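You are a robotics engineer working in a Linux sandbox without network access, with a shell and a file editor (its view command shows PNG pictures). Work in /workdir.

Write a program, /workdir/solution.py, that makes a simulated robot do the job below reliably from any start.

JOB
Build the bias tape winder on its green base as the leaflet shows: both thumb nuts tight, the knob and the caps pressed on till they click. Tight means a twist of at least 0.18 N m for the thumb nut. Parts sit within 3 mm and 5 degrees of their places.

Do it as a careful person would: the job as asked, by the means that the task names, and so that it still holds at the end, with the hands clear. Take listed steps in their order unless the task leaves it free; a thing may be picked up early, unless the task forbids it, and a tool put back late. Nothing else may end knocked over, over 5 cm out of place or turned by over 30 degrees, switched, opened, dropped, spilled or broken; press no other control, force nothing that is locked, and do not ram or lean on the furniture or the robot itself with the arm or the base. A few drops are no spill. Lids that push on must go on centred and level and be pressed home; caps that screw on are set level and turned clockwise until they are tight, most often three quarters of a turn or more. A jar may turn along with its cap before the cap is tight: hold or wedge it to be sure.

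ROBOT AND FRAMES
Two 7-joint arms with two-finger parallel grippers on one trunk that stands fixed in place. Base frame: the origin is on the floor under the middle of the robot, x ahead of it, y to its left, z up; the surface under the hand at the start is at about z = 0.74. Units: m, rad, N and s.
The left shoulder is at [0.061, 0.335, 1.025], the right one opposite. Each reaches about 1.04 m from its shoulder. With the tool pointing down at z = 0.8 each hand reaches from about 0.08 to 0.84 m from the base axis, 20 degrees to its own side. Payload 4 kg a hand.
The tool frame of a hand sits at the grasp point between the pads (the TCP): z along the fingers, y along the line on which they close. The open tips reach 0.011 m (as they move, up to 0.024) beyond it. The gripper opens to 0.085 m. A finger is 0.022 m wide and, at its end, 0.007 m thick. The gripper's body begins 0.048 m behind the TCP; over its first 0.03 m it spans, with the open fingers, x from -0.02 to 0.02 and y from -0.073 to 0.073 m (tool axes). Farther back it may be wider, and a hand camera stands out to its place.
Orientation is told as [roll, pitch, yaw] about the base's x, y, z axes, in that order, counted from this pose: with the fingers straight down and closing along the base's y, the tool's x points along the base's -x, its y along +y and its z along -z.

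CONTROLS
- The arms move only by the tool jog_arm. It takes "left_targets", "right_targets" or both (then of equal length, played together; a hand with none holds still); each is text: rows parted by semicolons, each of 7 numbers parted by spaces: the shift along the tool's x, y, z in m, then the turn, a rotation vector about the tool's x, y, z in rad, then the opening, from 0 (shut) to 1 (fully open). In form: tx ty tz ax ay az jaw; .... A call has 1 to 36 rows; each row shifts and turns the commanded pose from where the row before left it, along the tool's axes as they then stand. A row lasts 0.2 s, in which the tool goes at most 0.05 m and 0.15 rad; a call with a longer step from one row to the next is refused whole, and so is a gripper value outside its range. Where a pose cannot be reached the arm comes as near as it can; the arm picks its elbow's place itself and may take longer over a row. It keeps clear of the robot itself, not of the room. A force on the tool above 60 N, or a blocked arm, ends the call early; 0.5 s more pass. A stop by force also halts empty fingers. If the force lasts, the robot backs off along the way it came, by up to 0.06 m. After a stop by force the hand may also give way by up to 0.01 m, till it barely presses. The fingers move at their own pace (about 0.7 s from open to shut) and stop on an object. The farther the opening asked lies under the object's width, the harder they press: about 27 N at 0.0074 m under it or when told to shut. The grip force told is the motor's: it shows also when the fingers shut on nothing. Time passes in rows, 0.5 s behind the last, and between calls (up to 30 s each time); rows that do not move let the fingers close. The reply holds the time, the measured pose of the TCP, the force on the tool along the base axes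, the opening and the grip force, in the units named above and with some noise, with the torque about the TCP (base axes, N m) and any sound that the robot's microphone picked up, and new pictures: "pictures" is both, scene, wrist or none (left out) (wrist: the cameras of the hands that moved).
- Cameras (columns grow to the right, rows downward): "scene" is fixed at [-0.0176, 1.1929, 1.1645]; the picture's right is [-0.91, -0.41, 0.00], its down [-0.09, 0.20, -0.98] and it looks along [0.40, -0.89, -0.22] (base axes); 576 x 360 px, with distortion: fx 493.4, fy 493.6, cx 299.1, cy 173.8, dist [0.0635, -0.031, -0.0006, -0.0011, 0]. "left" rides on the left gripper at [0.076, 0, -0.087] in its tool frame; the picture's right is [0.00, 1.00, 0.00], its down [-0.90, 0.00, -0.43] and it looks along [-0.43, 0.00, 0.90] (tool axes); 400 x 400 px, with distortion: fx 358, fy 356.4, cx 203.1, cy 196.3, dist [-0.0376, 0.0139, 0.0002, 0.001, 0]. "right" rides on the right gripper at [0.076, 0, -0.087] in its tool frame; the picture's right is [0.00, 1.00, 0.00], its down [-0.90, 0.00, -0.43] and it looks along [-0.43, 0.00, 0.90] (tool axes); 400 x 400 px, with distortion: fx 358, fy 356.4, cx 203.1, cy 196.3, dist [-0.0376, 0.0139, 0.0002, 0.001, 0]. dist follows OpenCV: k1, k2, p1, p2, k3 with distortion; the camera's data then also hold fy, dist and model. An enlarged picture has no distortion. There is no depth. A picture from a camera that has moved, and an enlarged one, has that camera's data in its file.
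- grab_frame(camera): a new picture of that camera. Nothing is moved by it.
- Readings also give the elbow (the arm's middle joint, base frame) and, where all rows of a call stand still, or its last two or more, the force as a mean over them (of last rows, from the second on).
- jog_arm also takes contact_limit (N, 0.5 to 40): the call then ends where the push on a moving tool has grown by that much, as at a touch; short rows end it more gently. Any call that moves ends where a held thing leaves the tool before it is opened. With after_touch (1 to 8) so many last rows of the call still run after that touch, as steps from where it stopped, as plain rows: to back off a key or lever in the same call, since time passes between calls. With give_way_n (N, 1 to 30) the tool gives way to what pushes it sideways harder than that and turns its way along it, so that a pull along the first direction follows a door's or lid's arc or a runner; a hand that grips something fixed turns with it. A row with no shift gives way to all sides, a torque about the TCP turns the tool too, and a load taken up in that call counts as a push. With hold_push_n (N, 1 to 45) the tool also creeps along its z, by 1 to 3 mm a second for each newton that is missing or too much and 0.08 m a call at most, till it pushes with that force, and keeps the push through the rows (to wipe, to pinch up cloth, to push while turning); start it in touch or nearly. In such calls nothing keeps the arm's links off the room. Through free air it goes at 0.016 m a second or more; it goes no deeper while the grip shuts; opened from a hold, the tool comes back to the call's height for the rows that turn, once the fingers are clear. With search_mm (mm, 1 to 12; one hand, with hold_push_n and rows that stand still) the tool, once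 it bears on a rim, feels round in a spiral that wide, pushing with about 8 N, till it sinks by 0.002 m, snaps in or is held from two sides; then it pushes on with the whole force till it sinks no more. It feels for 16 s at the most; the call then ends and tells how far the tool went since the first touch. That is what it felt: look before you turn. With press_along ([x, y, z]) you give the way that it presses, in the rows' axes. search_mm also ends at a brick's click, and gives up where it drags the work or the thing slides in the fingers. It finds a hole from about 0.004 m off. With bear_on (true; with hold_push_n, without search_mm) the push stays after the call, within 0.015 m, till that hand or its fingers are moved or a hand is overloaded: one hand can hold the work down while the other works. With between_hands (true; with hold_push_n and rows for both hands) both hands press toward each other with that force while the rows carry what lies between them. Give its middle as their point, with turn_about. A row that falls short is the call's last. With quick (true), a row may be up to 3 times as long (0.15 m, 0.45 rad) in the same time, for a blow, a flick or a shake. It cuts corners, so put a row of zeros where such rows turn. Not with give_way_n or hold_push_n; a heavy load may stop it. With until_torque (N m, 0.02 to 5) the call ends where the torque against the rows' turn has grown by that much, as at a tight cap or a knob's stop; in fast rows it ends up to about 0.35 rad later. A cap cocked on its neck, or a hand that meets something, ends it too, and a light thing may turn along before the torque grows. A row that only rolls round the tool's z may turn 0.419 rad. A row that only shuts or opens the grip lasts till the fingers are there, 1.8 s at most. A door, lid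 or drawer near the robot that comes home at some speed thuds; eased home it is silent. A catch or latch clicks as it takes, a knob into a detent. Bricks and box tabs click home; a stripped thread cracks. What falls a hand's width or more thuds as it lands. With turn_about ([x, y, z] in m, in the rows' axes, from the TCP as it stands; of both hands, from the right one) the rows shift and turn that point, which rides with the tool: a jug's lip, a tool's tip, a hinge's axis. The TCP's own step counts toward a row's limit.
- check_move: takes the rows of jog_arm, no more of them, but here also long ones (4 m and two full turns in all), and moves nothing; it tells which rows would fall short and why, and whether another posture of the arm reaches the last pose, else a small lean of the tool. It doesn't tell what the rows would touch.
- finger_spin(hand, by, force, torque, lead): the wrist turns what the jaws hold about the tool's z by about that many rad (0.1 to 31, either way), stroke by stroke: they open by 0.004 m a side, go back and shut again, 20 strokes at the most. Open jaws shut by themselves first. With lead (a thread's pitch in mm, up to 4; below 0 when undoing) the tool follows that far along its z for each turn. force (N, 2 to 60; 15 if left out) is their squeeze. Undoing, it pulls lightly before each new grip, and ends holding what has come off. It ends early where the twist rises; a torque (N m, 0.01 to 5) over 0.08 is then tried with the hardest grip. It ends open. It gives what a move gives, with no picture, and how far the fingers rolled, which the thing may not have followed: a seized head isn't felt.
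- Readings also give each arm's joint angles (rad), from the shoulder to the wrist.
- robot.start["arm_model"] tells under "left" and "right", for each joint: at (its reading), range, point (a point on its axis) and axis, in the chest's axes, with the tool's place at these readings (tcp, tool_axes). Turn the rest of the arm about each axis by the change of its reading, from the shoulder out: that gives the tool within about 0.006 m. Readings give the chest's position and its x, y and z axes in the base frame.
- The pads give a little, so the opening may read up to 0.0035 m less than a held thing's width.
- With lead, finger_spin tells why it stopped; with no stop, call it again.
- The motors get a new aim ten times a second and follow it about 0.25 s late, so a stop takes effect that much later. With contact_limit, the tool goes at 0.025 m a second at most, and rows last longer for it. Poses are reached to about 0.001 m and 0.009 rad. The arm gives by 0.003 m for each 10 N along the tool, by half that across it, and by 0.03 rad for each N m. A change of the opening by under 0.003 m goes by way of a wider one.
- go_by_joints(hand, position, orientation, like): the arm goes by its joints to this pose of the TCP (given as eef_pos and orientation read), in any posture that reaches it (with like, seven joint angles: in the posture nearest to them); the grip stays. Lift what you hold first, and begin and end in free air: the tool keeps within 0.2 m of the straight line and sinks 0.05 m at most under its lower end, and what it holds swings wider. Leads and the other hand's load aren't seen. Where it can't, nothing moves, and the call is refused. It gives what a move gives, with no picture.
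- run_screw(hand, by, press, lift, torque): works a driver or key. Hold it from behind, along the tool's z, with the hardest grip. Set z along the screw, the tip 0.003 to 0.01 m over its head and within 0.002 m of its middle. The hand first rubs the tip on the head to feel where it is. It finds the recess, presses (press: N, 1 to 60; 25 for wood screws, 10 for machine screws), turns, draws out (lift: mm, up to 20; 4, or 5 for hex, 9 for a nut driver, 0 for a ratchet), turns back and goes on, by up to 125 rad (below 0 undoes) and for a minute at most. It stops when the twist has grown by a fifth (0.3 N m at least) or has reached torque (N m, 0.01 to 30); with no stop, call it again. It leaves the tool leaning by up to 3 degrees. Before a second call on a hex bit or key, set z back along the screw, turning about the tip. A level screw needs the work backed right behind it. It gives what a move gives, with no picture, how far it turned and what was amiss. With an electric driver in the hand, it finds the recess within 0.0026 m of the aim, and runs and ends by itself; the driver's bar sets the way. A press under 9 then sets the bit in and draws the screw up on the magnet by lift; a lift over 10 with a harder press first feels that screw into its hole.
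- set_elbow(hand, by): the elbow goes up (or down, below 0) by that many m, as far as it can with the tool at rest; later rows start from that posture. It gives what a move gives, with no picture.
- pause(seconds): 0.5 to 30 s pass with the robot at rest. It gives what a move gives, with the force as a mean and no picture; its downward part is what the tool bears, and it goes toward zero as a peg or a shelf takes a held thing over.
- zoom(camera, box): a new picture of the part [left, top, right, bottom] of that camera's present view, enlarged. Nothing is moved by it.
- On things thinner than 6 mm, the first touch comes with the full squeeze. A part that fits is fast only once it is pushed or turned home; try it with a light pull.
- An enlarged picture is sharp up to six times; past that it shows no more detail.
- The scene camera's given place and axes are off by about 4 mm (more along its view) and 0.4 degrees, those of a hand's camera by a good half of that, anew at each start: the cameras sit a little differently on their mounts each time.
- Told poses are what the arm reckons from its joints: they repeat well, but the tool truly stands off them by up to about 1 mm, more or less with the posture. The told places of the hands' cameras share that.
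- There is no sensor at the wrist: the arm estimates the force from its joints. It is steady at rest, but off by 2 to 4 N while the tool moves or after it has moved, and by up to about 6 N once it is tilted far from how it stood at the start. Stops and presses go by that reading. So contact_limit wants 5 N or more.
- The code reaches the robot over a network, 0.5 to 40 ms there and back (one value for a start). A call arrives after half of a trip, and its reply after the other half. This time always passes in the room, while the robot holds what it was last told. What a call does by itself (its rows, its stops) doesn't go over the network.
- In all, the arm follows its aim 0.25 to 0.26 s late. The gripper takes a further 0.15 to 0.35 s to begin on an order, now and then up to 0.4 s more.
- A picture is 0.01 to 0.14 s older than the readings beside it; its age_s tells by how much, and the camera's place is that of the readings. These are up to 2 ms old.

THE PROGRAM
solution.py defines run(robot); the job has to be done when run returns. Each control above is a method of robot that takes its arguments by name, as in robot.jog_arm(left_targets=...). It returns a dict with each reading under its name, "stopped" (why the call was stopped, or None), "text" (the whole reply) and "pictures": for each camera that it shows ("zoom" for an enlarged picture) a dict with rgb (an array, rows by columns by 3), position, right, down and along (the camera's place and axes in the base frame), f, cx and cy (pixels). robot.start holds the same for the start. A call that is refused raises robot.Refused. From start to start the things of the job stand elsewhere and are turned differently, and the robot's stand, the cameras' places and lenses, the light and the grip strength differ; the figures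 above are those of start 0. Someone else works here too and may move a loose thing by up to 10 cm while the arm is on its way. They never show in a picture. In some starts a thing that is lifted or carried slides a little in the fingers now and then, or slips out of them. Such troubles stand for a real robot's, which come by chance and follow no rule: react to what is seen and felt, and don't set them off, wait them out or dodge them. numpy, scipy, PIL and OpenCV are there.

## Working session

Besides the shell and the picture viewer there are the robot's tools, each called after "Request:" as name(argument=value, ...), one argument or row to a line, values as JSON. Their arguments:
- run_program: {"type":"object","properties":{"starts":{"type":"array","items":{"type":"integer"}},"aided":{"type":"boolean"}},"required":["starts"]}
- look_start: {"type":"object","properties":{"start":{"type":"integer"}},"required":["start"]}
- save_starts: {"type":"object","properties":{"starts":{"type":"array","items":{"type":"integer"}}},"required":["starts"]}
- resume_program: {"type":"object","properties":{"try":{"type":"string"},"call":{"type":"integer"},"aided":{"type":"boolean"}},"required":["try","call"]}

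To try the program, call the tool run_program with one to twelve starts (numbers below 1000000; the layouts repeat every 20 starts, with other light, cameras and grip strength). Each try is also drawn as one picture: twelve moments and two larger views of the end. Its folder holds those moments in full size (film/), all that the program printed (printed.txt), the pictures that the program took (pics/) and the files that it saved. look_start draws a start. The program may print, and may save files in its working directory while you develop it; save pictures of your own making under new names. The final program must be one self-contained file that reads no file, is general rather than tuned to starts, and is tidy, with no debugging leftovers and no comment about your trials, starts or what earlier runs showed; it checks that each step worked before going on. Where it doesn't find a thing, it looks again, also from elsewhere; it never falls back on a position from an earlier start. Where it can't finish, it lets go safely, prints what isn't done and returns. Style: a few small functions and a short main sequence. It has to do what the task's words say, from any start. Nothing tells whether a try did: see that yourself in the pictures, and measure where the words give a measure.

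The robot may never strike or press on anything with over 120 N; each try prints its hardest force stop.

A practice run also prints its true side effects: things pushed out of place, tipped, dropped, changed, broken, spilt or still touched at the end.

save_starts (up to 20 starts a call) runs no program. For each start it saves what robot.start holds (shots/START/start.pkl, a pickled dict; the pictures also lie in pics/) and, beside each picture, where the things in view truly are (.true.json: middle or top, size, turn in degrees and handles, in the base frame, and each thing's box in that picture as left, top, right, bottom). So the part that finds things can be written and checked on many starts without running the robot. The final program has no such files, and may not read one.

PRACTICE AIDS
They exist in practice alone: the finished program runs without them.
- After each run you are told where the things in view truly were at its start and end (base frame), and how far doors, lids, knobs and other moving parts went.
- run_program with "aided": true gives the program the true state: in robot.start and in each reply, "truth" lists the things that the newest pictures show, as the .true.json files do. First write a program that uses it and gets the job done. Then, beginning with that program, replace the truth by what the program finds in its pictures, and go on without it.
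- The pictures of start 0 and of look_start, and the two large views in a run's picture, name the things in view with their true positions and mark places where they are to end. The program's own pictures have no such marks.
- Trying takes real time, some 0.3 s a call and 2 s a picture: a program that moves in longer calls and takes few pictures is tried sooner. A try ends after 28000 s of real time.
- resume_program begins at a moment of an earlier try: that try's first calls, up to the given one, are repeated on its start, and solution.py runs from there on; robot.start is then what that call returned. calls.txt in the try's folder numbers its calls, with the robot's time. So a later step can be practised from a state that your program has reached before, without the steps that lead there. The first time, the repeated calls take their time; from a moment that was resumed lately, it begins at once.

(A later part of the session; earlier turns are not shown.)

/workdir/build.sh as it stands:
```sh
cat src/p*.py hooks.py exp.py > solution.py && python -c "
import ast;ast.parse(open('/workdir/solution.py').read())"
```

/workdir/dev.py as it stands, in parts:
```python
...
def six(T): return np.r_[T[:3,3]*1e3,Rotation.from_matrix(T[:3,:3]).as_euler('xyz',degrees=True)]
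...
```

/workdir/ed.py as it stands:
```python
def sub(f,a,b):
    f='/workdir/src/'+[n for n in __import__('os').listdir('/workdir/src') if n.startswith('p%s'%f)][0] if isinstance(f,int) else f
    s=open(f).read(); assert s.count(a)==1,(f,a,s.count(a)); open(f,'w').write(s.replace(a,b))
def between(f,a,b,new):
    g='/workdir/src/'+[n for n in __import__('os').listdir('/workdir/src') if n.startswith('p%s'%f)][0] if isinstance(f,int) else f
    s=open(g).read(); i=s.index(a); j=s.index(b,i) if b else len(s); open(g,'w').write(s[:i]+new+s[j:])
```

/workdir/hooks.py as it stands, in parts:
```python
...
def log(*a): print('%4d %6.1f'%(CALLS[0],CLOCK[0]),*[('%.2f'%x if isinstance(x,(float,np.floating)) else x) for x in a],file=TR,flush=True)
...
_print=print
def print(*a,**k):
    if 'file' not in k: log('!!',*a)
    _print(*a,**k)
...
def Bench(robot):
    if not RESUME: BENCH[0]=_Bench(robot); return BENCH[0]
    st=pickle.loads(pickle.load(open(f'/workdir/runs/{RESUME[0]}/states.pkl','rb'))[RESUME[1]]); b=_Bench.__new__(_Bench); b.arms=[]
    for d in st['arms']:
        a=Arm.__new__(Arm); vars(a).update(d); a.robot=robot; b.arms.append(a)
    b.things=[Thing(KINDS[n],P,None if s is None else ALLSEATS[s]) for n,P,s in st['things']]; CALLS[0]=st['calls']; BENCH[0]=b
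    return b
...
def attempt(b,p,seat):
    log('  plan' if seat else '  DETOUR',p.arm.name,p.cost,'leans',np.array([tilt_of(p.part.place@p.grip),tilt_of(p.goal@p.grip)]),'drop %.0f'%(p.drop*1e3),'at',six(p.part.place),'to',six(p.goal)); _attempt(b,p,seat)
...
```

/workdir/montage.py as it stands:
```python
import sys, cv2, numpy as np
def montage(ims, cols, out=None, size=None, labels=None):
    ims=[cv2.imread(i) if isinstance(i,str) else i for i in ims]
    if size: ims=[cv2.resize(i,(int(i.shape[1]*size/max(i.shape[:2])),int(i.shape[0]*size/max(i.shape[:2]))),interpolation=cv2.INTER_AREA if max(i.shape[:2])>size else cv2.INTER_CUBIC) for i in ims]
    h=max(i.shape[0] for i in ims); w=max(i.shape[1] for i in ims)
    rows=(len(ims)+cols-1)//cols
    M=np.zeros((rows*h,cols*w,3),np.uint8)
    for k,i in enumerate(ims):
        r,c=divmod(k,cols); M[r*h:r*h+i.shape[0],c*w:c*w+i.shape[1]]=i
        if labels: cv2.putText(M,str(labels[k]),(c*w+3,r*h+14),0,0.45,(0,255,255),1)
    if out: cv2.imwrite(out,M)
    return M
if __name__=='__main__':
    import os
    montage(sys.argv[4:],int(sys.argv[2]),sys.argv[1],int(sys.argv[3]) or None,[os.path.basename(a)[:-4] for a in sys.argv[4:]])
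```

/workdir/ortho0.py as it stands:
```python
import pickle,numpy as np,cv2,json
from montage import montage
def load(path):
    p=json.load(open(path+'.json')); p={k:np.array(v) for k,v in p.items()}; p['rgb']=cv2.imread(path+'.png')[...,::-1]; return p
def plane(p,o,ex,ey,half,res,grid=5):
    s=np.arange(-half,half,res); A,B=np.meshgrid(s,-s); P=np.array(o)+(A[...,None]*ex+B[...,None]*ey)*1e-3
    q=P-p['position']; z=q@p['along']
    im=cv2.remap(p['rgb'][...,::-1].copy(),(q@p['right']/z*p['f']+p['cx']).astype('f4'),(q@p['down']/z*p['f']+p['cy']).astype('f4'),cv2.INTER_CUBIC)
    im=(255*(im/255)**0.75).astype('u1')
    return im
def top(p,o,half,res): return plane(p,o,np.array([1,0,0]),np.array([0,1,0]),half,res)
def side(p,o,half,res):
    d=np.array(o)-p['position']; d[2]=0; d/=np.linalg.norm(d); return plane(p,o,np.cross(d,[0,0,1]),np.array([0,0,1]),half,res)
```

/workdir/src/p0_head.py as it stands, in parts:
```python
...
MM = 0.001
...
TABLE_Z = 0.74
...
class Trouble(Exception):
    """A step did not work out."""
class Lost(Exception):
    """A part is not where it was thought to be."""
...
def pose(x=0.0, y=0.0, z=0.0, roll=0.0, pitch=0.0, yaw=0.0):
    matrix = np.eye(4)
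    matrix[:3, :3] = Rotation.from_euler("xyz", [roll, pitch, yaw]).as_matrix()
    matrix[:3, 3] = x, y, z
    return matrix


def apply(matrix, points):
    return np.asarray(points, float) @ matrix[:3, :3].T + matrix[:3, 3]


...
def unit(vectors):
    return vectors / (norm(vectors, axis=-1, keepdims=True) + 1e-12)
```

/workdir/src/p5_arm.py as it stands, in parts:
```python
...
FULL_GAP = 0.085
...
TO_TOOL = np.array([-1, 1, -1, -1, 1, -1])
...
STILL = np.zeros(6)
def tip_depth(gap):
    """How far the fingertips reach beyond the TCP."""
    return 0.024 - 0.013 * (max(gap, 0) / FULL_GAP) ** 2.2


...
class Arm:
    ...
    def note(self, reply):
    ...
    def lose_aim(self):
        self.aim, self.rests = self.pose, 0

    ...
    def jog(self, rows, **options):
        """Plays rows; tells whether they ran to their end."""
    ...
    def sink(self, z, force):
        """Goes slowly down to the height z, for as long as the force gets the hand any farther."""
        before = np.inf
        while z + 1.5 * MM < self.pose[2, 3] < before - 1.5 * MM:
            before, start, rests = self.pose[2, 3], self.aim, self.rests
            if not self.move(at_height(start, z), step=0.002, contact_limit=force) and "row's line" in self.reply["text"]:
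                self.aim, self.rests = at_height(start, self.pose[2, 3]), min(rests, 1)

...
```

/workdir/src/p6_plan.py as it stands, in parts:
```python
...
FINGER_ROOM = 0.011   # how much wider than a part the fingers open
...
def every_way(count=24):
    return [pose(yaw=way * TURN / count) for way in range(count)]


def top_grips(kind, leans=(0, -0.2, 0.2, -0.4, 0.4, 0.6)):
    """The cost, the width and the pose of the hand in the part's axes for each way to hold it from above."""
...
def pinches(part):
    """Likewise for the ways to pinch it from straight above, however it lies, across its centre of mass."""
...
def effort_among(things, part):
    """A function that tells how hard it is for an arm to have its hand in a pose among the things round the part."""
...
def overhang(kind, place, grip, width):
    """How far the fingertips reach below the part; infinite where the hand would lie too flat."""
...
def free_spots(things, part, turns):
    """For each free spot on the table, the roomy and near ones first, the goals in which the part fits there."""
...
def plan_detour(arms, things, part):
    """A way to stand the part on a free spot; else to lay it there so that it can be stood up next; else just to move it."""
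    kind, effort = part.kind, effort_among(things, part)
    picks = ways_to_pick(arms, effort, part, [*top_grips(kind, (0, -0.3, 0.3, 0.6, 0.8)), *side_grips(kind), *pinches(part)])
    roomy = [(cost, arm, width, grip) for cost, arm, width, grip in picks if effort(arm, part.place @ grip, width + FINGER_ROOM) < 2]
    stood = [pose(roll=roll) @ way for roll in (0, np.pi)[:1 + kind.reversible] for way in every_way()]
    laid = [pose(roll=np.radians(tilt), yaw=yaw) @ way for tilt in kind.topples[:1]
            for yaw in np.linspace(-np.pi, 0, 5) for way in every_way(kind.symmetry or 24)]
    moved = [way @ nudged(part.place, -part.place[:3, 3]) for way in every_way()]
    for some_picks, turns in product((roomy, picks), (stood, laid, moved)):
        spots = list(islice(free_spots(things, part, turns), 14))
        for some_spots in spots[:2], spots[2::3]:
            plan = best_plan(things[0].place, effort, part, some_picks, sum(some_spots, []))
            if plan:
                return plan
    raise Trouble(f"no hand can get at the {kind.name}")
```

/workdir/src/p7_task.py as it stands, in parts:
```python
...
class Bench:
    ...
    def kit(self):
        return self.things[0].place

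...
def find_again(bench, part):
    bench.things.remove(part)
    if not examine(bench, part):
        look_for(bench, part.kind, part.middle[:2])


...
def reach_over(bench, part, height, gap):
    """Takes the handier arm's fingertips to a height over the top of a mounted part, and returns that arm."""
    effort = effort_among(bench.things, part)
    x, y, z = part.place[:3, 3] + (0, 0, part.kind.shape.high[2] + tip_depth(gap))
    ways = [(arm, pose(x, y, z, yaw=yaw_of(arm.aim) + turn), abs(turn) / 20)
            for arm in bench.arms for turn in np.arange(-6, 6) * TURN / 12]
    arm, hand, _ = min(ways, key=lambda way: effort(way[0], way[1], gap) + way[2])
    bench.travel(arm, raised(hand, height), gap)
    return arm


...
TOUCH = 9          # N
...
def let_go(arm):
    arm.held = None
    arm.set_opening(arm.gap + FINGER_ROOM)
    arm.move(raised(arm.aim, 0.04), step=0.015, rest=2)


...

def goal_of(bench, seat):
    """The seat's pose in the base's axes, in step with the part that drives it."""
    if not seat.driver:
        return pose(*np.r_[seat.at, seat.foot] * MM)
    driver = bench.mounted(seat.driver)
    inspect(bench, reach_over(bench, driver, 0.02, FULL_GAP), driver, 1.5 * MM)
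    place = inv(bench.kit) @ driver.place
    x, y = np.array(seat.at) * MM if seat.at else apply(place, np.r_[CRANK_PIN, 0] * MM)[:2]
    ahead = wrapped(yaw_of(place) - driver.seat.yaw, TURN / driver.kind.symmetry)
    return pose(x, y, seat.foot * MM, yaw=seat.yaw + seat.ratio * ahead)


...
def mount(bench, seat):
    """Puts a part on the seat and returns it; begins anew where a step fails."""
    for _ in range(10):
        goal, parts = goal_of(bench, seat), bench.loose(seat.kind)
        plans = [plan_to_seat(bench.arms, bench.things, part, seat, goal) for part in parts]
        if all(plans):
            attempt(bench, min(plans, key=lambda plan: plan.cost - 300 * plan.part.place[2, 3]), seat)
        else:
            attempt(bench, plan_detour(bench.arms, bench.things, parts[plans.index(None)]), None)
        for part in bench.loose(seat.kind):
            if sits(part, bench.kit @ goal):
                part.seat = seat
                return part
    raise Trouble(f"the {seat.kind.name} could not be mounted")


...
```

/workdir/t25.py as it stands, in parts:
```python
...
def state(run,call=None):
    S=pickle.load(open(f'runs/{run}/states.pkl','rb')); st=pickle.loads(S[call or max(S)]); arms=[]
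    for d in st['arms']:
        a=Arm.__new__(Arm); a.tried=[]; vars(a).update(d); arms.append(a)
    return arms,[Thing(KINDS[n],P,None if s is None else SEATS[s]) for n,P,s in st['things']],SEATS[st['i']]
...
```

```bash
cd /workdir && cat dev.py && : > exp.py && sh build.sh && cat > t26.py <<'EOF'
from t25 import *
arms,th,seat=state('018_start25')
part=[t for t in th if t.kind is seat.kind and not t.seat][0]
print(six(inv(th[0].place)@part.place), six(part.place))
effort=effort_among(th,part)
for c,w,g in pinches(part):
    h=part.place@g
    print('pinch',round(c,1),round(w*1e3),six(inv(th[0].place)@h),overhang(part.kind,part.place,g,w),[effort(a,h,w+FINGER_ROOM) for a in arms])
for c,w,g in top_grips(part.kind,(0,-.3,.3,.6,.8)):
    h=part.place@g
    print('top',round(c,1),round(w*1e3),six(inv(th[0].place)@h),overhang(part.kind,part.place,g,w),[effort(a,h,w+FINGER_ROOM) for a in arms])
stood=[pose(roll=roll) @ way for roll in (0, np.pi) for way in every_way()]
for gs in free_spots(th,part,stood): print(len(gs),six(gs[0]))
EOF
python t26.py; grep -E "=====|!!|locate|DETOUR|plan|REFUSED" runs/018_start25/trace.txt | tail -12; ls runs/018_start25
```

```text
import glob,pickle,json,time,sys
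for _f in sorted(glob.glob('/workdir/src/p*.py')): exec(compile(open(_f).read(),_f,'exec'))
from montage import montage
from ortho0 import load
np.set_printoptions(precision=2,suppress=True,linewidth=170)
def overlay(v,items,k=2,col=(0,255,0),gamma=0.8,flip=True):
    im=cv2.resize((255*(v.rgb[...,::-1]/255)**gamma).astype('u1'),None,fx=k,fy=k,interpolation=cv2.INTER_CUBIC)
    for sh,T in items:
        for u in (v.pixels(v.edges(sh,T)[0])+0.5)*k-0.5:
            if k>=2: cv2.circle(im,tuple(int(round(a*8)) for a in u),7,col,-1,cv2.LINE_AA,3)
            else: im[int(round(u[1])),int(round(u[0]))]=col
    return im[::-1,::-1].copy() if flip else im
def six(T): return np.r_[T[:3,3]*1e3,Rotation.from_matrix(T[:3,:3]).as_euler('xyz',degrees=True)]
def mkview(l,mount=None,fing=True):
    t=l['told']; pic=dict(right=t[:3,0],down=t[:3,1],along=t[:3,2],position=t[:3,3],f=l['f'],cx=l['c'][0],cy=l['c'][1],rgb=l['rgb'])
    return View(pic,t,l['mount'] if mount is None else mount,[(Shape(*[block(*b) for b in finger_boxes(l["gap"])]),l['pose'])] if fing else [])
def getlog(n): return pickle.load(open(glob.glob('/workdir/runs/%03d_*/log.pkl'%n)[0],'rb'))
def alllines(sh,eye):
    lines = sh.rims + [line for loft in sh.lofts for line in loft.flanks(eye)]
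    return list(map(np.concatenate, zip(*lines)))
def shapefit(build,par,groups,spans=(1,0.7,0.5,0.4,0.3,0.25,0.2,0.2),sig=0.7):
    """groups: [views, guess, leeway]"""
    names=list(par); x0=np.array([par[k] for k in names],float)+0.0013; x=x0.copy(); T=[g[1] for g in groups]; n=len(x); G=len(groups)
    for span in np.array(spans)*MM:
        sh=build(**dict(zip(names,x))); shs=[build(**dict(zip(names,x+1e-4*e))) for e in np.eye(n)]; F=[]
        for gi,(views,_,_) in enumerate(groups):
            for v in views:
                eye=apply(inv(T[gi]),v.camera[:3,3]); p,a=alllines(sh,eye); P=apply(T[gi],p); A=a@T[gi][:3,:3].T
                m=~sh.hides(p,eye)&~sh.holds(p)&v.sees(P)
                if not m.any(): continue
                ac=unit(np.cross(A,P-v.camera[:3,3]))[m]; rows=np.zeros((m.sum(),n+6*G))
                for k,s2 in enumerate(shs):
                    p2=alllines(s2,eye)[0]
                    if len(p2)==len(p): rows[:,k]=np.clip((((p2-p)@T[gi][:3,:3].T)[m]*ac).sum(1)/1e-7,-3,3)
                rows[:,n+6*gi:n+6*gi+6]=np.c_[ac,np.cross(P[m]-T[gi][:3,3],ac)]
                F.append((rows,*v.edge_offsets(P[m],A[m],ac,span)))
        drift=np.concatenate([(x-x0)*MM]+[np.r_[t[:3,3]-g[1][:3,3],turn_of(t@inv(g[1]))] for t,g in zip(T,groups)])
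        st=robust_step(*map(np.concatenate,zip(*F)),span,drift,np.concatenate([np.full(n,sig*MM)]+[g[2] for g in groups]))
        x=x+st[:n]/MM; T=[nudged(t,st[n+6*i:n+6*i+3],st[n+6*i+3:n+6*i+6]) for i,t in enumerate(T)]
    print({k:round(float(v),2) for k,v in zip(names,x)})
    return build(**dict(zip(names,x))),T
def truth(s):
    out=[]
    for c in ('scene','left','right'):
        for t in json.load(open(f'/workdir/shots/{s%20}/pics/000_{c}.true.json'))['things']:
            if not any(o['name']==t['name'] and o['centre']==t['centre'] for o in out): out.append(t)
    return out
S9=[0,2,4,7,8,9,10,11,12,16,18,19]
def log9(s): return pickle.load(open(f'/workdir/runs/009_start{s}/log.pkl','rb'))
[ 2.65 73.9  -4.72 26.85  0.06  0.31] [491.01 -87.55 749.28  26.85   0.06 -89.78]
pinch 4.1 38 [ 7.5  72.12 10.4  -0.   -0.    0.31] 0 [np.float64(13.487132350485766), np.float64(13.095019778542708)]
pinch 4.8 44 [ 7.62 72.33  9.49 -0.   -0.   15.31] 0 [np.float64(23.40907231930265), np.float64(22.632236145216563)]
pinch 4.5 54 [ 7.61 72.56  7.71 -0.   -0.   30.31] 0 [inf, np.float64(25.983528136594686)]
pinch 4.2 74 [ 8.33 71.93  3.01 -0.   -0.   45.31] 0 [inf, np.float64(16.942366567829477)]
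pinch 4.1 71 [  6.86  72.11   3.67  -0.     0.   135.31] 0 [np.float64(135.07203528783597), inf]
pinch 4.5 54 [  7.07  71.99   7.71  -0.     0.   150.31] 0 [np.float64(19.742165086003453), np.float64(20.292535964555647)]
pinch 4.8 44 [  7.3   72.     9.49   0.     0.   165.31] 0 [np.float64(28.398645633664618), np.float64(28.57815428216924)]
pinch 4.1 38 [   7.5    72.12   10.4     0.      0.   -179.69] 0 [np.float64(13.193949118470103), np.float64(13.202657064781645)]
pinch 4.8 44 [   7.62   72.33    9.49    0.      0.   -164.69] 0 [np.float64(22.72619789317291), np.float64(22.663664684902546)]
pinch 4.5 54 [   7.61   72.56    7.71    0.      0.   -149.69] 0 [np.float64(26.065695851425584), np.float64(25.97704519708752)]
pinch 4.2 74 [   8.33   71.93    3.01    0.      0.   -134.69] 0 [np.float64(16.97586741399219), np.float64(16.87943676807201)]
pinch 4.1 71 [  6.86  72.11   3.67   0.    -0.   -44.69] 0 [np.float64(12.894036074062614), np.float64(12.783633877137644)]
pinch 4.5 54 [  7.07  71.99   7.71   0.    -0.   -29.69] 0 [np.float64(19.771098551326244), np.float64(19.63255391289258)]
pinch 4.8 44 [  7.3   72.     9.49  -0.    -0.   -14.69] 0 [np.float64(28.511804486716972), np.float64(28.298125099058456)]
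top 0.0 38 [ 2.73 63.38 16.06 26.85  0.06  0.31] inf [inf, np.float64(396.9878993578413)]
top 0.0 38 [   2.73   63.38   16.06  -26.85   -0.06 -179.69] inf [np.float64(396.4829313762203), np.float64(397.44692101163423)]
top 1.2 38 [ -3.7   62.32  18.1   27.91 -15.23  -7.64] inf [inf, np.float64(229.29264296755005)]
top 1.2 38 [   9.18   62.39   18.09  -27.92  -15.35 -171.73] inf [np.float64(12904.682488869668), inf]
top 1.2 38 [ 9.18 62.39 18.09 27.92 15.35  8.27] inf [inf, inf]
top 1.2 38 [ -3.7   62.32  18.1  -27.91  15.23 172.36] inf [inf, inf]
top 2.4 38 [15.04 62.37 18.19 31.54 30.31 17.49] inf [inf, inf]
top 2.4 38 [ -9.56  62.23  18.22 -31.5   30.19 163.15] inf [inf, inf]
top 3.2 38 [18.37 62.89 17.19 36.03 39.85 25.27] inf [inf, inf]
top 3.2 38 [-12.89  62.72  17.22 -35.96  39.74 155.4 ] inf [inf, inf]
top 1.0 38 [-17.27  63.28  16.08  26.85   0.06   0.31] inf [inf, np.float64(285.4352261784198)]
top 1.0 38 [ -17.27   63.28   16.08  -26.85   -0.06 -179.69] inf [np.float64(307.20930894812994), np.float64(308.23412701851646)]
top 2.2 38 [-23.7   62.21  18.12  27.91 -15.23  -7.64] inf [inf, np.float64(338.9639527365142)]
top 2.2 38 [ -10.82   62.28   18.11  -27.92  -15.35 -171.73] inf [np.float64(370.20988070914194), inf]
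top 2.2 38 [-10.82  62.28  18.11  27.92  15.35   8.27] inf [inf, inf]
top 2.2 38 [-23.7   62.21  18.12 -27.91  15.23 172.36] inf [inf, inf]
top 3.4 38 [-4.96 62.26 18.22 31.54 30.31 17.49] inf [inf, inf]
top 3.4 38 [-29.56  62.12  18.24 -31.5   30.19 163.15] inf [inf, inf]
top 4.2 38 [-1.63 62.78 17.21 36.03 39.85 25.27] inf [inf, inf]
top 4.2 38 [-32.89  62.61  17.24 -35.96  39.74 155.4 ] inf [inf, inf]
top 1.0 38 [22.73 63.49 16.04 26.85  0.06  0.31] inf [inf, np.float64(275.28667363164584)]
top 1.0 38 [  22.73   63.49   16.04  -26.85   -0.06 -179.69] inf [np.float64(274.063498426491), inf]
top 2.2 38 [ 16.3   62.43  18.08  27.91 -15.23  -7.64] inf [inf, np.float64(466.31093407994473)]
top 2.2 38 [  29.18   62.5    18.06  -27.92  -15.35 -171.73] inf [np.float64(16741.633550292092), inf]
top 2.2 38 [29.18 62.5  18.06 27.92 15.35  8.27] inf [inf, inf]
top 2.2 38 [ 16.3   62.43  18.08 -27.91  15.23 172.36] inf [inf, inf]
top 3.4 38 [35.04 62.47 18.17 31.54 30.31 17.49] inf [inf, inf]
top 3.4 38 [ 10.44  62.34  18.2  -31.5   30.19 163.15] inf [inf, inf]
top 4.2 38 [38.36 63.   17.17 36.03 39.85 25.27] inf [inf, inf]
top 4.2 38 [  7.11  62.83  17.2  -35.96  39.74 155.4 ] inf [inf, inf]
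top 2.0 38 [-37.27  63.17  16.1   26.85   0.06   0.31] inf [inf, np.float64(270.50565175941006)]
top 2.0 38 [ -37.27   63.17   16.1   -26.85   -0.06 -179.69] inf [np.float64(280.3217458019763), inf]
top 3.2 38 [-43.7   62.1   18.14  27.91 -15.23  -7.64] inf [inf, np.float64(441.18465756822343)]
top 3.2 38 [ -30.82   62.17   18.13  -27.92  -15.35 -171.73] inf [np.float64(371.837338077988), inf]
top 3.2 38 [-30.82  62.17  18.13  27.92  15.35   8.27] inf [inf, inf]
top 3.2 38 [-43.7   62.1   18.14 -27.91  15.23 172.36] inf [inf, inf]
top 4.4 38 [-24.96  62.15  18.24  31.54  30.31  17.49] inf [inf, inf]
top 4.4 38 [-49.56  62.01  18.26 -31.5   30.19 163.15] inf [inf, inf]
top 5.2 38 [-21.63  62.67  17.23  36.03  39.85  25.27] inf [inf, inf]
top 5.2 38 [-52.89  62.5   17.27 -35.96  39.74 155.4 ] inf [inf, inf]
8 [-99.84 160.   -14.     0.     0.     0.  ]
12 [-149.84  115.04  -14.      0.      0.     15.  ]
4 [  0.16 160.04 -14.     0.     0.    15.  ]
4 [-49.84 160.04 -14.     0.     0.    15.  ]
4 [-49.84 200.   -14.     0.     0.     0.  ]
8 [-149.84  160.    -14.      0.      0.      0.  ]
4 [  0.16 200.   -14.     0.     0.     0.  ]
8 [-99.84 200.   -14.     0.     0.     0.  ]
8 [-149.84  200.    -14.      0.      0.      0.  ]
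4 [ 50.16 200.   -14.     0.     0.     0.  ]
16 [-199.84  115.04  -14.      0.      0.     15.  ]
4 [199.84 160.04 -14.     0.     0.   165.  ]
20 [-199.84  160.    -14.      0.      0.      0.  ]
24 [-199.84  200.    -14.      0.      0.      0.  ]
4 [100.16 200.   -14.     0.     0.     0.  ]
28 [-249.84   60.04  -14.      0.      0.     15.  ]
32 [-249.84  115.    -14.      0.      0.      0.  ]
20 [-249.92    0.14  -14.      0.      0.     60.  ]
28 [-249.84  160.    -14.      0.      0.      0.  ]
36 [-249.84  200.    -14.      0.      0.      0.  ]
8 [-250.12  -59.88  -14.      0.      0.    135.  ]
4 [-200.16 -114.96  -14.      0.      0.    165.  ]
4 [150.16 200.   -14.     0.     0.     0.  ]
4 [-150.16 -114.96  -14.      0.      0.    165.  ]
32 [-299.84   60.04  -14.      0.      0.     15.  ]
36 [-299.84  115.    -14.      0.      0.      0.  ]
12 [300.16 160.   -14.     0.     0.     0.  ]
28 [-299.88    0.12  -14.      0.      0.     45.  ]
8 [-249.84 -115.    -14.      0.      0.      0.  ]
48 [-299.84  160.    -14.      0.      0.      0.  ]
48 [-299.84  200.    -14.      0.      0.      0.  ]
12 [-300.12  -59.88  -14.      0.      0.    135.  ]
48 [-349.84   60.    -14.      0.      0.      0.  ]
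4 [200.16 200.   -14.     0.     0.     0.  ]
12 [-199.92   60.14  -14.      0.      0.     60.  ]
48 [-349.84  115.    -14.      0.      0.      0.  ]
8 [-299.84 -115.    -14.      0.      0.      0.  ]
12 [350.16 160.   -14.     0.     0.     0.  ]
48 [-349.84    0.    -14.      0.      0.      0.  ]
48 [-349.84  160.    -14.      0.      0.      0.  ]
4 [-200.      0.16  -14.      0.      0.     90.  ]
48 [-349.84  200.    -14.      0.      0.      0.  ]
28 [-349.84  -60.    -14.      0.      0.      0.  ]
12 [350.16 200.   -14.     0.     0.     0.  ]
12 [-349.84 -115.    -14.      0.      0.      0.  ]
4 [250.16 200.   -14.     0.     0.     0.  ]
8 [300.16 200.   -14.     0.     0.     0.  ]
 196  421.7 !! a part has slipped out of the left hand; looking for it
 212  446.5   locate 44 bridge plate from [509. -69. 758.] at [485. -66. 752.] tilt 1 agr [0.13 0.2  0.15] err [-103.5  -23.3    7.8] tilt 0
 227  483.3   locate 48 bridge plate from [589. -43. 744.] at [589. -43. 745.] tilt 0 agr [0.84 0.8  0.77] err [0.1 0.  1.2] tilt 0
 227  483.3   plan right 0.11 leans [0. 0.] drop 0 at [589.1 -43.1 741.2   0.    0.  -89.5] to [ 0.  0. 33.  0.  0.  0.]
 235  507.9 !! the bridge plate does not sit in the fingers as it should; putting it back
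 251  536.8   locate 53 bridge plate from [590. -44. 745.] at [590. -46. 744.] tilt 0 agr [0.24 0.36 0.36] err [-0.5 68.1  0.4] tilt 0
 266  573.1   locate 57 bridge plate from [ 590. -113.  744.] at [ 590. -114.  745.] tilt 0 agr [0.81 0.77 0.82] err [0.  0.4 1.2] tilt 0
 266  573.1   plan right 0.11 leans [0. 0.] drop 0 at [ 590.  -113.7  741.2    0.     0.   -89.5] to [ 0.  0. 33.  0.  0.  0.]
 273  595.3 !! a part has slipped out of the right hand; looking for it
 287  616.6   locate 61 bridge plate from [465. -85. 759.] at [489. -87. 753.] tilt 27 agr [0.77 0.76 0.83] err [0.2 0.6 0.8] tilt 27
 287  616.6 !! giving up: no hand can get at the bridge plate
 287  616.6 !! not done: bridge plate, thumb nut, thumb nut, guide roller, crank arm, lower reel flange, knob, reel core, upper reel flange, cap, cap
calls.txt
film
film.png
log.pkl
pics
printed.txt
solution.py
states.pkl
trace.txt
```

```bash
cd /workdir && cat > t27.py <<'EOF'
from t25 import *
L=pickle.load(open('runs/018_start25/log.pkl','rb'))
ims=[cv2.resize(l['rgb'][...,::-1],(500,500)) for l in L[-3:]]
cv2.imwrite('v/plate25.png',np.hstack(ims))
arms,th,seat=state('018_start25')
for t in th: print(t.kind.name,six(inv(th[0].place)@t.place))
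EOF
python t27.py
```

```text
base [ 0. -0.  0. -0.  0.  0.]
furniture [ 0.16 -0.17  0.01 -0.   -0.    0.15]
upper reel flange [250.72 -78.45 -13.99  -0.     0.    90.83]
lower reel flange [407.59  59.61 -13.99  -0.    -0.    59.41]
large gear [-68.08   0.66  11.53  -0.05  -0.14  88.37]
leaflet [ 86.   250.95 -13.99  -0.    -0.    -3.72]
idler gear [ 8.17  0.59 10.99  0.11 -0.03 60.47]
crank arm [  41.84 -160.63  -13.99   -0.     -0.      9.98]
thumb nut [-31.27 -84.89 -13.99  -0.     0.    88.32]
thumb nut [-23.64 101.08 -13.99  -0.     0.    92.91]
small gear [60.57  0.5  12.88  0.05  0.06 -5.75]
reel core [241.42  49.06 -13.99  -0.     0.    90.91]
knob [303.6   77.57 -13.99  -0.     0.    91.98]
bridge pillar [-143.17   -0.39    1.71   -0.01    0.14   73.06]
bridge pillar [141.4    0.6    1.11  -0.03  -0.06  45.85]
guide roller [ 107.35 -106.58  -13.99   -0.      0.     89.44]
cap [ 29.01  96.22 -13.99  -0.     0.    89.47]
cap [103.85 119.61 -13.99  -0.     0.    90.7 ]
thrust collar [ 59.84   0.18   1.65  -0.03  -0.   104.77]
thrust collar [ 7.59  0.57  1.81  0.08  0.01 60.04]
thrust collar [-68.44   0.17   1.35  -0.01   0.04  60.67]
bridge plate [ 2.65 73.9  -4.72 26.85  0.06  0.31]
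```

View /workdir/v/plate25.png

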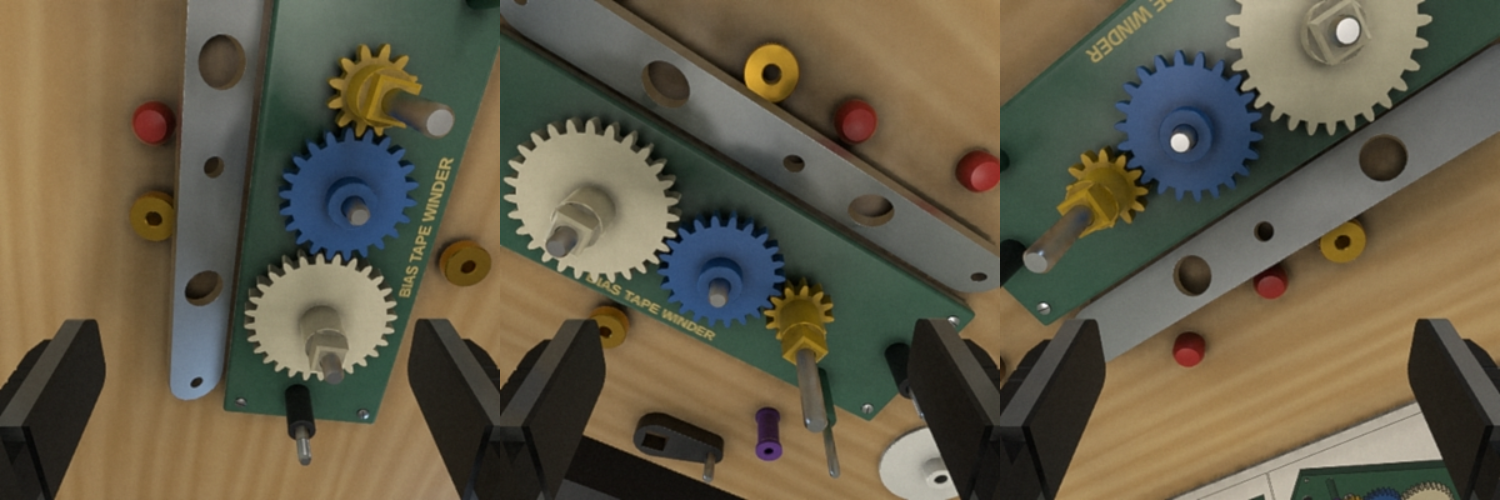

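```bash
cd /workdir && python - <<'EOF'
from ed import *
sub(6,'''            if plan:
                return plan
    raise Trouble(f"no hand can get at the {kind.name}")
''','''            if plan:
                return plan
    return None
''')
sub(7,'''    """Takes the handier arm's fingertips to a height over the top of a mounted part, and returns that arm."""
    effort = effort_among(bench.things, part)
    x, y, z = part.place[:3, 3] + (0, 0, part.kind.shape.high[2] + tip_depth(gap))
''','''    """Takes the handier arm's fingertips to a height over the top of a part, and returns that arm."""
    effort = effort_among(bench.things, part)
    (x, y, _), z = part.middle, apply(part.place, part.kind.shape.corners)[:, 2].max() + tip_depth(gap)
''')
sub(7,'''def goal_of(bench, seat):''','''def drag_free(bench, part):
    """Drags a part that no grip can get at a little way toward a free spot, with the shut fingertips on its top."""
    goals = next(free_spots(bench.things, part, every_way()), None)
    if not goals:
        raise Trouble(f"no hand can get at the {part.kind.name}")
    arm = reach_over(bench, part, 0.008, 0)
    way = unit(((bench.kit @ goals[0])[:3, 3] - part.middle) * (1, 1, 0)) @ arm.aim[:3, :3]
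    arm.sink(TABLE_Z + tip_depth(0), TOUCH)
    arm.jog([np.r_[way * 3 * MM, 0, 0, 0] * TO_TOOL] * 10, hold_push_n=TOUCH, give_way_n=20)
    arm.lose_aim()
    let_go(arm)
    find_again(bench, part)


def goal_of(bench, seat):''')
sub(7,'''        if all(plans):
            attempt(bench, min(plans, key=lambda plan: plan.cost - 300 * plan.part.place[2, 3]), seat)
        else:
            attempt(bench, plan_detour(bench.arms, bench.things, parts[plans.index(None)]), None)
''','''        if all(plans):
            attempt(bench, min(plans, key=lambda plan: plan.cost - 300 * plan.part.place[2, 3]), seat)
        elif detour := plan_detour(bench.arms, bench.things, parts[plans.index(None)]):
            attempt(bench, detour, None)
        else:
            drag_free(bench, parts[plans.index(None)])
''')
sub(7,'''    for _ in range(10):
        goal, parts''','''    for _ in range(12):
        goal, parts''')
EOF
sed -i 's/a=Arm.__new__(Arm); vars(a).update(d); a.robot=robot/a=Arm.__new__(Arm); a.tried=[]; vars(a).update(d); a.robot=robot/' hooks.py
cat >> hooks.py <<'EOF'
_drag=drag_free
def drag_free(b,p): log('  DRAG',p.kind.name,six(inv(b.kit)@p.place)); _drag(b,p)
EOF
echo "RESUME=('018_start25',287); UNTIL=10" > exp.py; sh build.sh; python --version
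```

```text
Python 3.13.15
```

Request:
resume_program(
  try="018_start25",
  call=287,
  aided=true,
)

```text
start 25: the program ran to its end; ended at 1151 s after 212 calls; force stops 0; side effects: none; picture: runs/019_start25/film.png
truly, at the start (base frame, m): thrust collar middle [0.26, 0.012, 0.745], turned 104.0 degrees; thrust collar middle [0.231, 0.128, 0.745], turned 88.0 degrees; thrust collar middle [0.276, -0.064, 0.745], turned 85.0 degrees; large gear middle [0.367, 0.143, 0.762], turned -105.0 degrees; idler gear middle [0.51, 0.155, 0.751], turned -138.0 degrees; small gear middle [0.626, 0.22, 0.762], turned 161.0 degrees; bridge pillar middle [0.286, 0.104, 0.756], turned 86.0 degrees; bridge pillar middle [0.398, 0.303, 0.756], turned -156.0 degrees; bridge plate middle [0.608, -0.035, 0.744], turned -89.0 degrees; crank arm middle [0.259, -0.144, 0.756], turned -80.0 degrees; lower reel flange middle [0.476, -0.493, 0.748], turned 150.0 degrees; reel core middle [0.465, -0.327, 0.752], turned 162.0 degrees; upper reel flange middle [0.338, -0.336, 0.748], turned 180.0 degrees; guide roller middle [0.31, -0.192, 0.756], turned 25.0 degrees; thumb nut middle [0.332, -0.054, 0.748], turned -98.0 degrees; thumb nut middle [0.518, -0.062, 0.748], turned 151.0 degrees
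truly, at the end (base frame, m): large gear middle [0.417, -0.017, 0.786], turned -92.0 degrees; idler gear middle [0.417, -0.093, 0.775], turned -169.0 degrees; small gear middle [0.417, -0.145, 0.786], turned 84.0 degrees; bridge pillar middle [0.417, 0.058, 0.77], turned 76.0 degrees; bridge pillar middle [0.417, -0.227, 0.77], turned 161.0 degrees; bridge plate middle [0.416, -0.084, 0.791], turned -90.0 degrees; crank arm middle [0.259, -0.144, 0.756], turned -80.0 degrees; lower reel flange middle [0.476, -0.493, 0.748], turned 150.0 degrees; reel core middle [0.465, -0.327, 0.752], turned 162.0 degrees; upper reel flange middle [0.338, -0.336, 0.748], turned 180.0 degrees; guide roller middle [0.31, -0.192, 0.756], turned 25.0 degrees; thumb nut middle [0.417, 0.058, 0.803], turned -125.0 degrees; thumb nut middle [0.564, -0.058, 0.748], turned 133.0 degrees; crank knob middle [0.494, -0.389, 0.759], turned -88.0 degrees; axle cap middle [0.547, -0.187, 0.748], turned -132.0 degrees; axle cap middle [0.547, -0.107, 0.748], turned 135.0 degrees
the fingers met something at the bridge plate; looking for it
the fingers met something at the bridge plate; looking for it
the fingers met something at the bridge plate; looking for it
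the bridge plate does not show in its place; looking for it
```

```bash
cd /workdir && cut -c1-260 runs/019_start25/trace.txt | head -80
```

```text
 287    0.0 ===== 8 bridge plate real 509
 287    0.0   state
 287    0.0   DRAG bridge plate [ 2.7 73.9 -4.7 26.8  0.1  0.3]
 291  626.1   > jog_arm {'contact_limit': 9} z 784.4 F [0.2, -0.1, 2.4] T [0.19, -0.09, -0.05] gap 0.00 20.70 stopped in row 10 (right hand): CONTACT
 292  627.3   > jog_arm {'contact_limit': 9} z 783.9 F [-0.4, -0.8, 1.5] T [0.09, -0.14, -0.21] gap 0.00 20.90 stopped in row 4 (right hand): CONTACT
 292  627.3   sunk short 19.90 F [-0.4, -0.8, 1.5] gap 0.00 20.90
 307  652.8   locate 0 bridge plate from [489. -87. 753.] at [498. -78. 744.] tilt 0 agr [0.84 0.83 0.78] err [-0.3  0.2  0.4] tilt 0
 307  652.8   state
 307  652.8   DRAG bridge plate [ -7.   80.5 -13.6  -0.    0.    0.7]
 311  675.0   > jog_arm {'contact_limit': 9} z 771.9 F [-1.2, 1.0, 2.1] T [-0.04, -0.14, 0.05] gap 0.00 18.10 stopped in row 9 (right hand): CONTACT
 312  676.2   > jog_arm {'contact_limit': 9} z 771.9 F [-0.7, 0.8, 2.0] T [-0.08, -0.05, -0.05] gap 0.00 18.50 stopped in row 4 (right hand): CONTACT
 312  676.2   sunk short 7.90 F [-0.7, 0.8, 2.0] gap 0.00 18.50
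 327  701.4   locate 3 bridge plate from [498. -78. 744.] at [517. -72. 745.] tilt 0 agr [0.36 0.45 0.41] err [ -0.3 -16.5   0.6] tilt 0
 342  737.9   locate 7 bridge plate from [517. -55. 744.] at [517. -55. 745.] tilt 0 agr [0.83 0.79 0.79] err [-0.2 -0.2  1.2] tilt 0
 342  737.9   state
 342  737.9   plan right 1.51 leans [0.2 0.2] drop 0 at [516.8 -55.3 741.2  -0.    0.  -89.8] to [ 0.  0. 33.  0.  0.  0.]
 346  756.2   fit 10 inspect r agr 0.88 d [ 0.5  0.1  0.1  0.  -0.  -0. ] err [ 0.5 -0.1  1.3] tilt 0
 347  759.7   > jog_arm {'contact_limit': 9} z 778.4 F [-1.7, 0.6, 2.7] T [-0.02, -0.29, -0.04] gap 49.30 0.10 stopped in row 12 (right hand): CONTACT
 347  759.7 !! the fingers met something at the bridge plate; looking for it
 361  781.9   locate 11 bridge plate from [517. -56. 745.] at [517. -55. 745.] tilt 0 agr [0.84 0.81 0.81] err [-0.3 -0.1  0.7] tilt 0
 361  781.9   state
 361  781.9   plan right 1.68 leans [0. 0.] drop 0 at [516.7 -55.3 740.7  -0.    0.  -89.8] to [ 0.  0. 33.  0.  0.  0.]
 365  797.1   fit 14 inspect r agr 0.89 d [-0.1 -0.2 -0.  -0.   0.  -0. ] err [0.7 0.2 0.7] tilt 0
 366  800.5   > jog_arm {'contact_limit': 9} z 776.4 F [-0.4, -0.4, 2.4] T [0.08, -0.13, -0.01] gap 49.50 0.00 stopped in row 12 (right hand): CONTACT
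 366  800.5 !! the fingers met something at the bridge plate; looking for it
 380  822.0   locate 15 bridge plate from [517. -56. 745.] at [516. -55. 745.] tilt 0 agr [0.85 0.83 0.81] err [-0.5 -0.1  0.5] tilt 0
 380  822.0   state
 380  822.0   plan left 1.77 leans [0.2 0.2] drop 0 at [516.5 -55.3 740.5  -0.    0.  -89.8] to [ 0.  0. 33.  0.  0.  0.]
 386  849.3   fit 18 inspect l agr 0.79 d [ 0.6 -0.1 -0.1 -0.   0.  -0. ] err [-0.2 -0.2  0.6] tilt 0
 387  852.9   > jog_arm {'contact_limit': 9} z 776.0 F [-0.7, -1.6, 2.6] T [0.03, -0.06, -0.08] gap 49.30 0.50 stopped in row 13 (left hand): CONTACT
 387  852.9 !! the fingers met something at the bridge plate; looking for it
 403  879.5   locate 19 bridge plate from [517. -55. 745.] at [516. -55. 745.] tilt 0 agr [0.84 0.8  0.83] err [-0.1 -0.1  0.7] tilt 0
 403  879.5   state
 403  879.5   plan left 1.99 leans [0. 0.] drop 0 at [515.9 -55.3 740.7  -0.    0.  -89.8] to [ 0.  0. 33.  0.  0.  0.]
 409  906.5   fit 22 inspect l agr 0.80 d [ 0.1 -0.1 -0.  -0.  -0.   0. ] err [ 0.  -0.7  0.7] tilt 0
 413  914.9   fit 23 check_hold l agr 0.66 d [ 0.1  0.3  0.5 -0.  -0.4  0. ] err [0.  0.  1.6] tilt 0
 415  921.4   sunk short 0.46 F [-0.6, -0.4, -1.8] gap 38.10 27.30
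 416  921.4   fit 24 check_hold l agr 0.69 d [ 0.1  0.1 -0.  -0.  -0.   0.1] err [0.1 0.1 0.9] tilt 0
 418  926.6   > jog_arm {'contact_limit': 9} z 821.2 F [-0.7, 0.9, -2.4] T [-0.09, -0.06, -0.05] gap 38.10 27.90 stopped in row 12 (left hand): CONTACT
 419  927.9   > jog_arm {'contact_limit': 9} z 821.4 F [-0.5, -0.6, -0.7] T [0.1, -0.04, -0.05] gap 38.10 27.30 stopped in row 4 (left hand): CONTACT
 419  927.9   sunk short 11.13 F [-0.5, -0.6, -0.7] gap 38.10 27.30
 422  930.5   fit 25 inspect l agr 0.81 d [-0.4 -0.   1.9  0.  -0.   0.1] err [ 0.1 -0.9 -0.1] tilt 0
 422  930.5 !! the bridge plate does not show in its place; looking for it
 438  956.9   locate 26 bridge plate from [418. -85. 801.] at [418. -85. 802.] tilt 0 agr [0.77 0.75 0.76] err [ 0.5 -0.2  0.9] tilt 0
 438  956.9   state
 438  956.9   plan right 0.13 leans [0. 0.] drop 0 at [417.5 -85.4 797.9  -0.    0.  -89.9] to [ 0.  0. 33.  0.  0.  0.]
 442  975.9   fit 29 inspect r agr 0.79 d [ 0.1 -0.  -0.  -0.   0.  -0.1] err [0.3 0.5 0.9] tilt 0
 446  982.8   fit 30 check_hold r agr 0.59 d [-0.   0.1 -0.5  0.  -0.4  0.1] err [-0.1  0.1 -0. ] tilt 0
 448  989.5   sunk short -0.41 F [-1.5, 0.7, 0.6] gap 38.10 27.20
 449  989.5   fit 31 check_hold r agr 0.61 d [ 0.1 -0.   0.2 -0.   0.4  0. ] err [ 0.1 -0.6  1.1] tilt 0
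 451  995.3   sunk short 0.74 F [0.1, 1.1, 0.6] gap 38.10 27.00
 454  998.1   fit 32 inspect r agr 0.82 d [-0.6  0.   0.6 -0.  -0.   0.1] err [0.7 0.5 0.6] tilt 0
 454  998.1 mounted bridge plate [ 0.1 -0.7 33.6 -0.  -0.   0.1]
 454  998.1 ===== 9 thumb nut real 951
 454  998.1   state
 454  998.1   plan right 0.84 leans [0. 0.] drop 0 at [332.3 -53.4 740.    0.    0.   -1.8] to [-142.6    0.    41.     0.     0.    90. ]
 458 1008.5   fit 33 inspect r agr 0.64 d [ 0.4  0.2  0.  -0.   0.   1. ] err [ 0.8 -0.4  0. ] tilt 0
 462 1016.3   fit 34 check_hold r agr 0.69 d [ 0.4  0.1  0.1  0.  -1.  -0. ] err [ 0.5 -0.4  0.6] tilt 1
 464 1021.2   > jog_arm {'contact_limit': 9} z 828.3 F [-2.8, 0.6, 3.3] T [0.08, -0.15, 0.2] gap 27.50 25.80 stopped in row 10 (right hand): CONTACT
 465 1022.6   > jog_arm {'contact_limit': 9} z 828.3 F [-3.2, 1.0, 2.7] T [-0.03, -0.19, 0.12] gap 27.50 25.20 stopped in row 4 (right hand): CONTACT
 465 1022.6   sunk short 7.57 F [-3.2, 1.0, 2.7] gap 27.50 25.20
 468 1025.4   fit 35 inspect r agr 0.71 d [-0.  -0.1 -0.1  0.   0.   0. ] err [0.3 0.  0.9] tilt 0
 468 1025.4 mounted thumb nut [-142.7   -0.7   48.9   -0.    -0.    90. ]
 473 1037.4   sunk short 0.90 F [-0.6, -0.1, 1.4] gap 38.50 0.10
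 494 1142.7   > finger_spin {'hand': 'right', 'by': 0.6, 'force': 30, 'torque': 0.2} z 820.5 F [-1.1, -0.1, 2.3] T [0.16, -0.27, -0.01] gap 42.00 0.10 fingers rolled: 0.192 | strokes: 2 | stopped: the twist at the wrist rose to the torque asked for
 499 1150.9   fit 36 inspect r agr 0.69 d [ 0.1 -0.  -0.6  0.   0.1  0.3] err [-0.4  0.4  1.4] tilt 0
```

```bash
cd /workdir && cat > exp_stress.py <<'EOF'
import random
RNG=[None]; FROM=[0]; DROPPED=set(); _carry=carry; SEED=1
def carry(b,plan,place):
    arm=plan.arm; key=int(TAG[0].split()[0])
    if RNG[0] is None: RNG[0]=random.Random(int(b.kit[0,3]*1e3)*1000+int(b.kit[1,3]*1e3)+SEED*7919); FROM[0]=RNG[0].choice([0,3,6,9,12])
    R=RNG[0]; skip=key in DROPPED or key<FROM[0] or R.random()>0.55; DROPPED.add(key)
    if skip: return _carry(b,plan,place)
    def jog(rows,**o):
        del arm.jog
        u=R.random(); k=R.randint(3,5) if u<.6 else 8 if u<.8 else R.randint(9,max(9,len(rows)-4))
        k=min(k,len(rows)-2,31); n=len(rows); rows=(list(rows)+[STILL]*4)[:k+4]
        text='; '.join(' '.join(f'{v:.6f}' for v in (*row,(arm.opening if i<k else arm.gap+6*MM)/FULL_GAP)) for i,row in enumerate(rows))
        arm.note(arm.robot.jog_arm(**{f'{arm.name}_targets':text})); arm.lose_aim(); log('!! TESTDROP',k,n,'z',arm.pose[2,3]); raise Lost('TD')
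    arm.jog=jog
    _carry(b,plan,place)
def print(*a,**k):
    if 'file' not in k:
        log('!!',*a)
        if not a[0].startswith(('giving','the winder')): return
    _print(*a,**k)
EOF
cp exp_stress.py exp.py; sh build.sh
```

```text
(no output)
```

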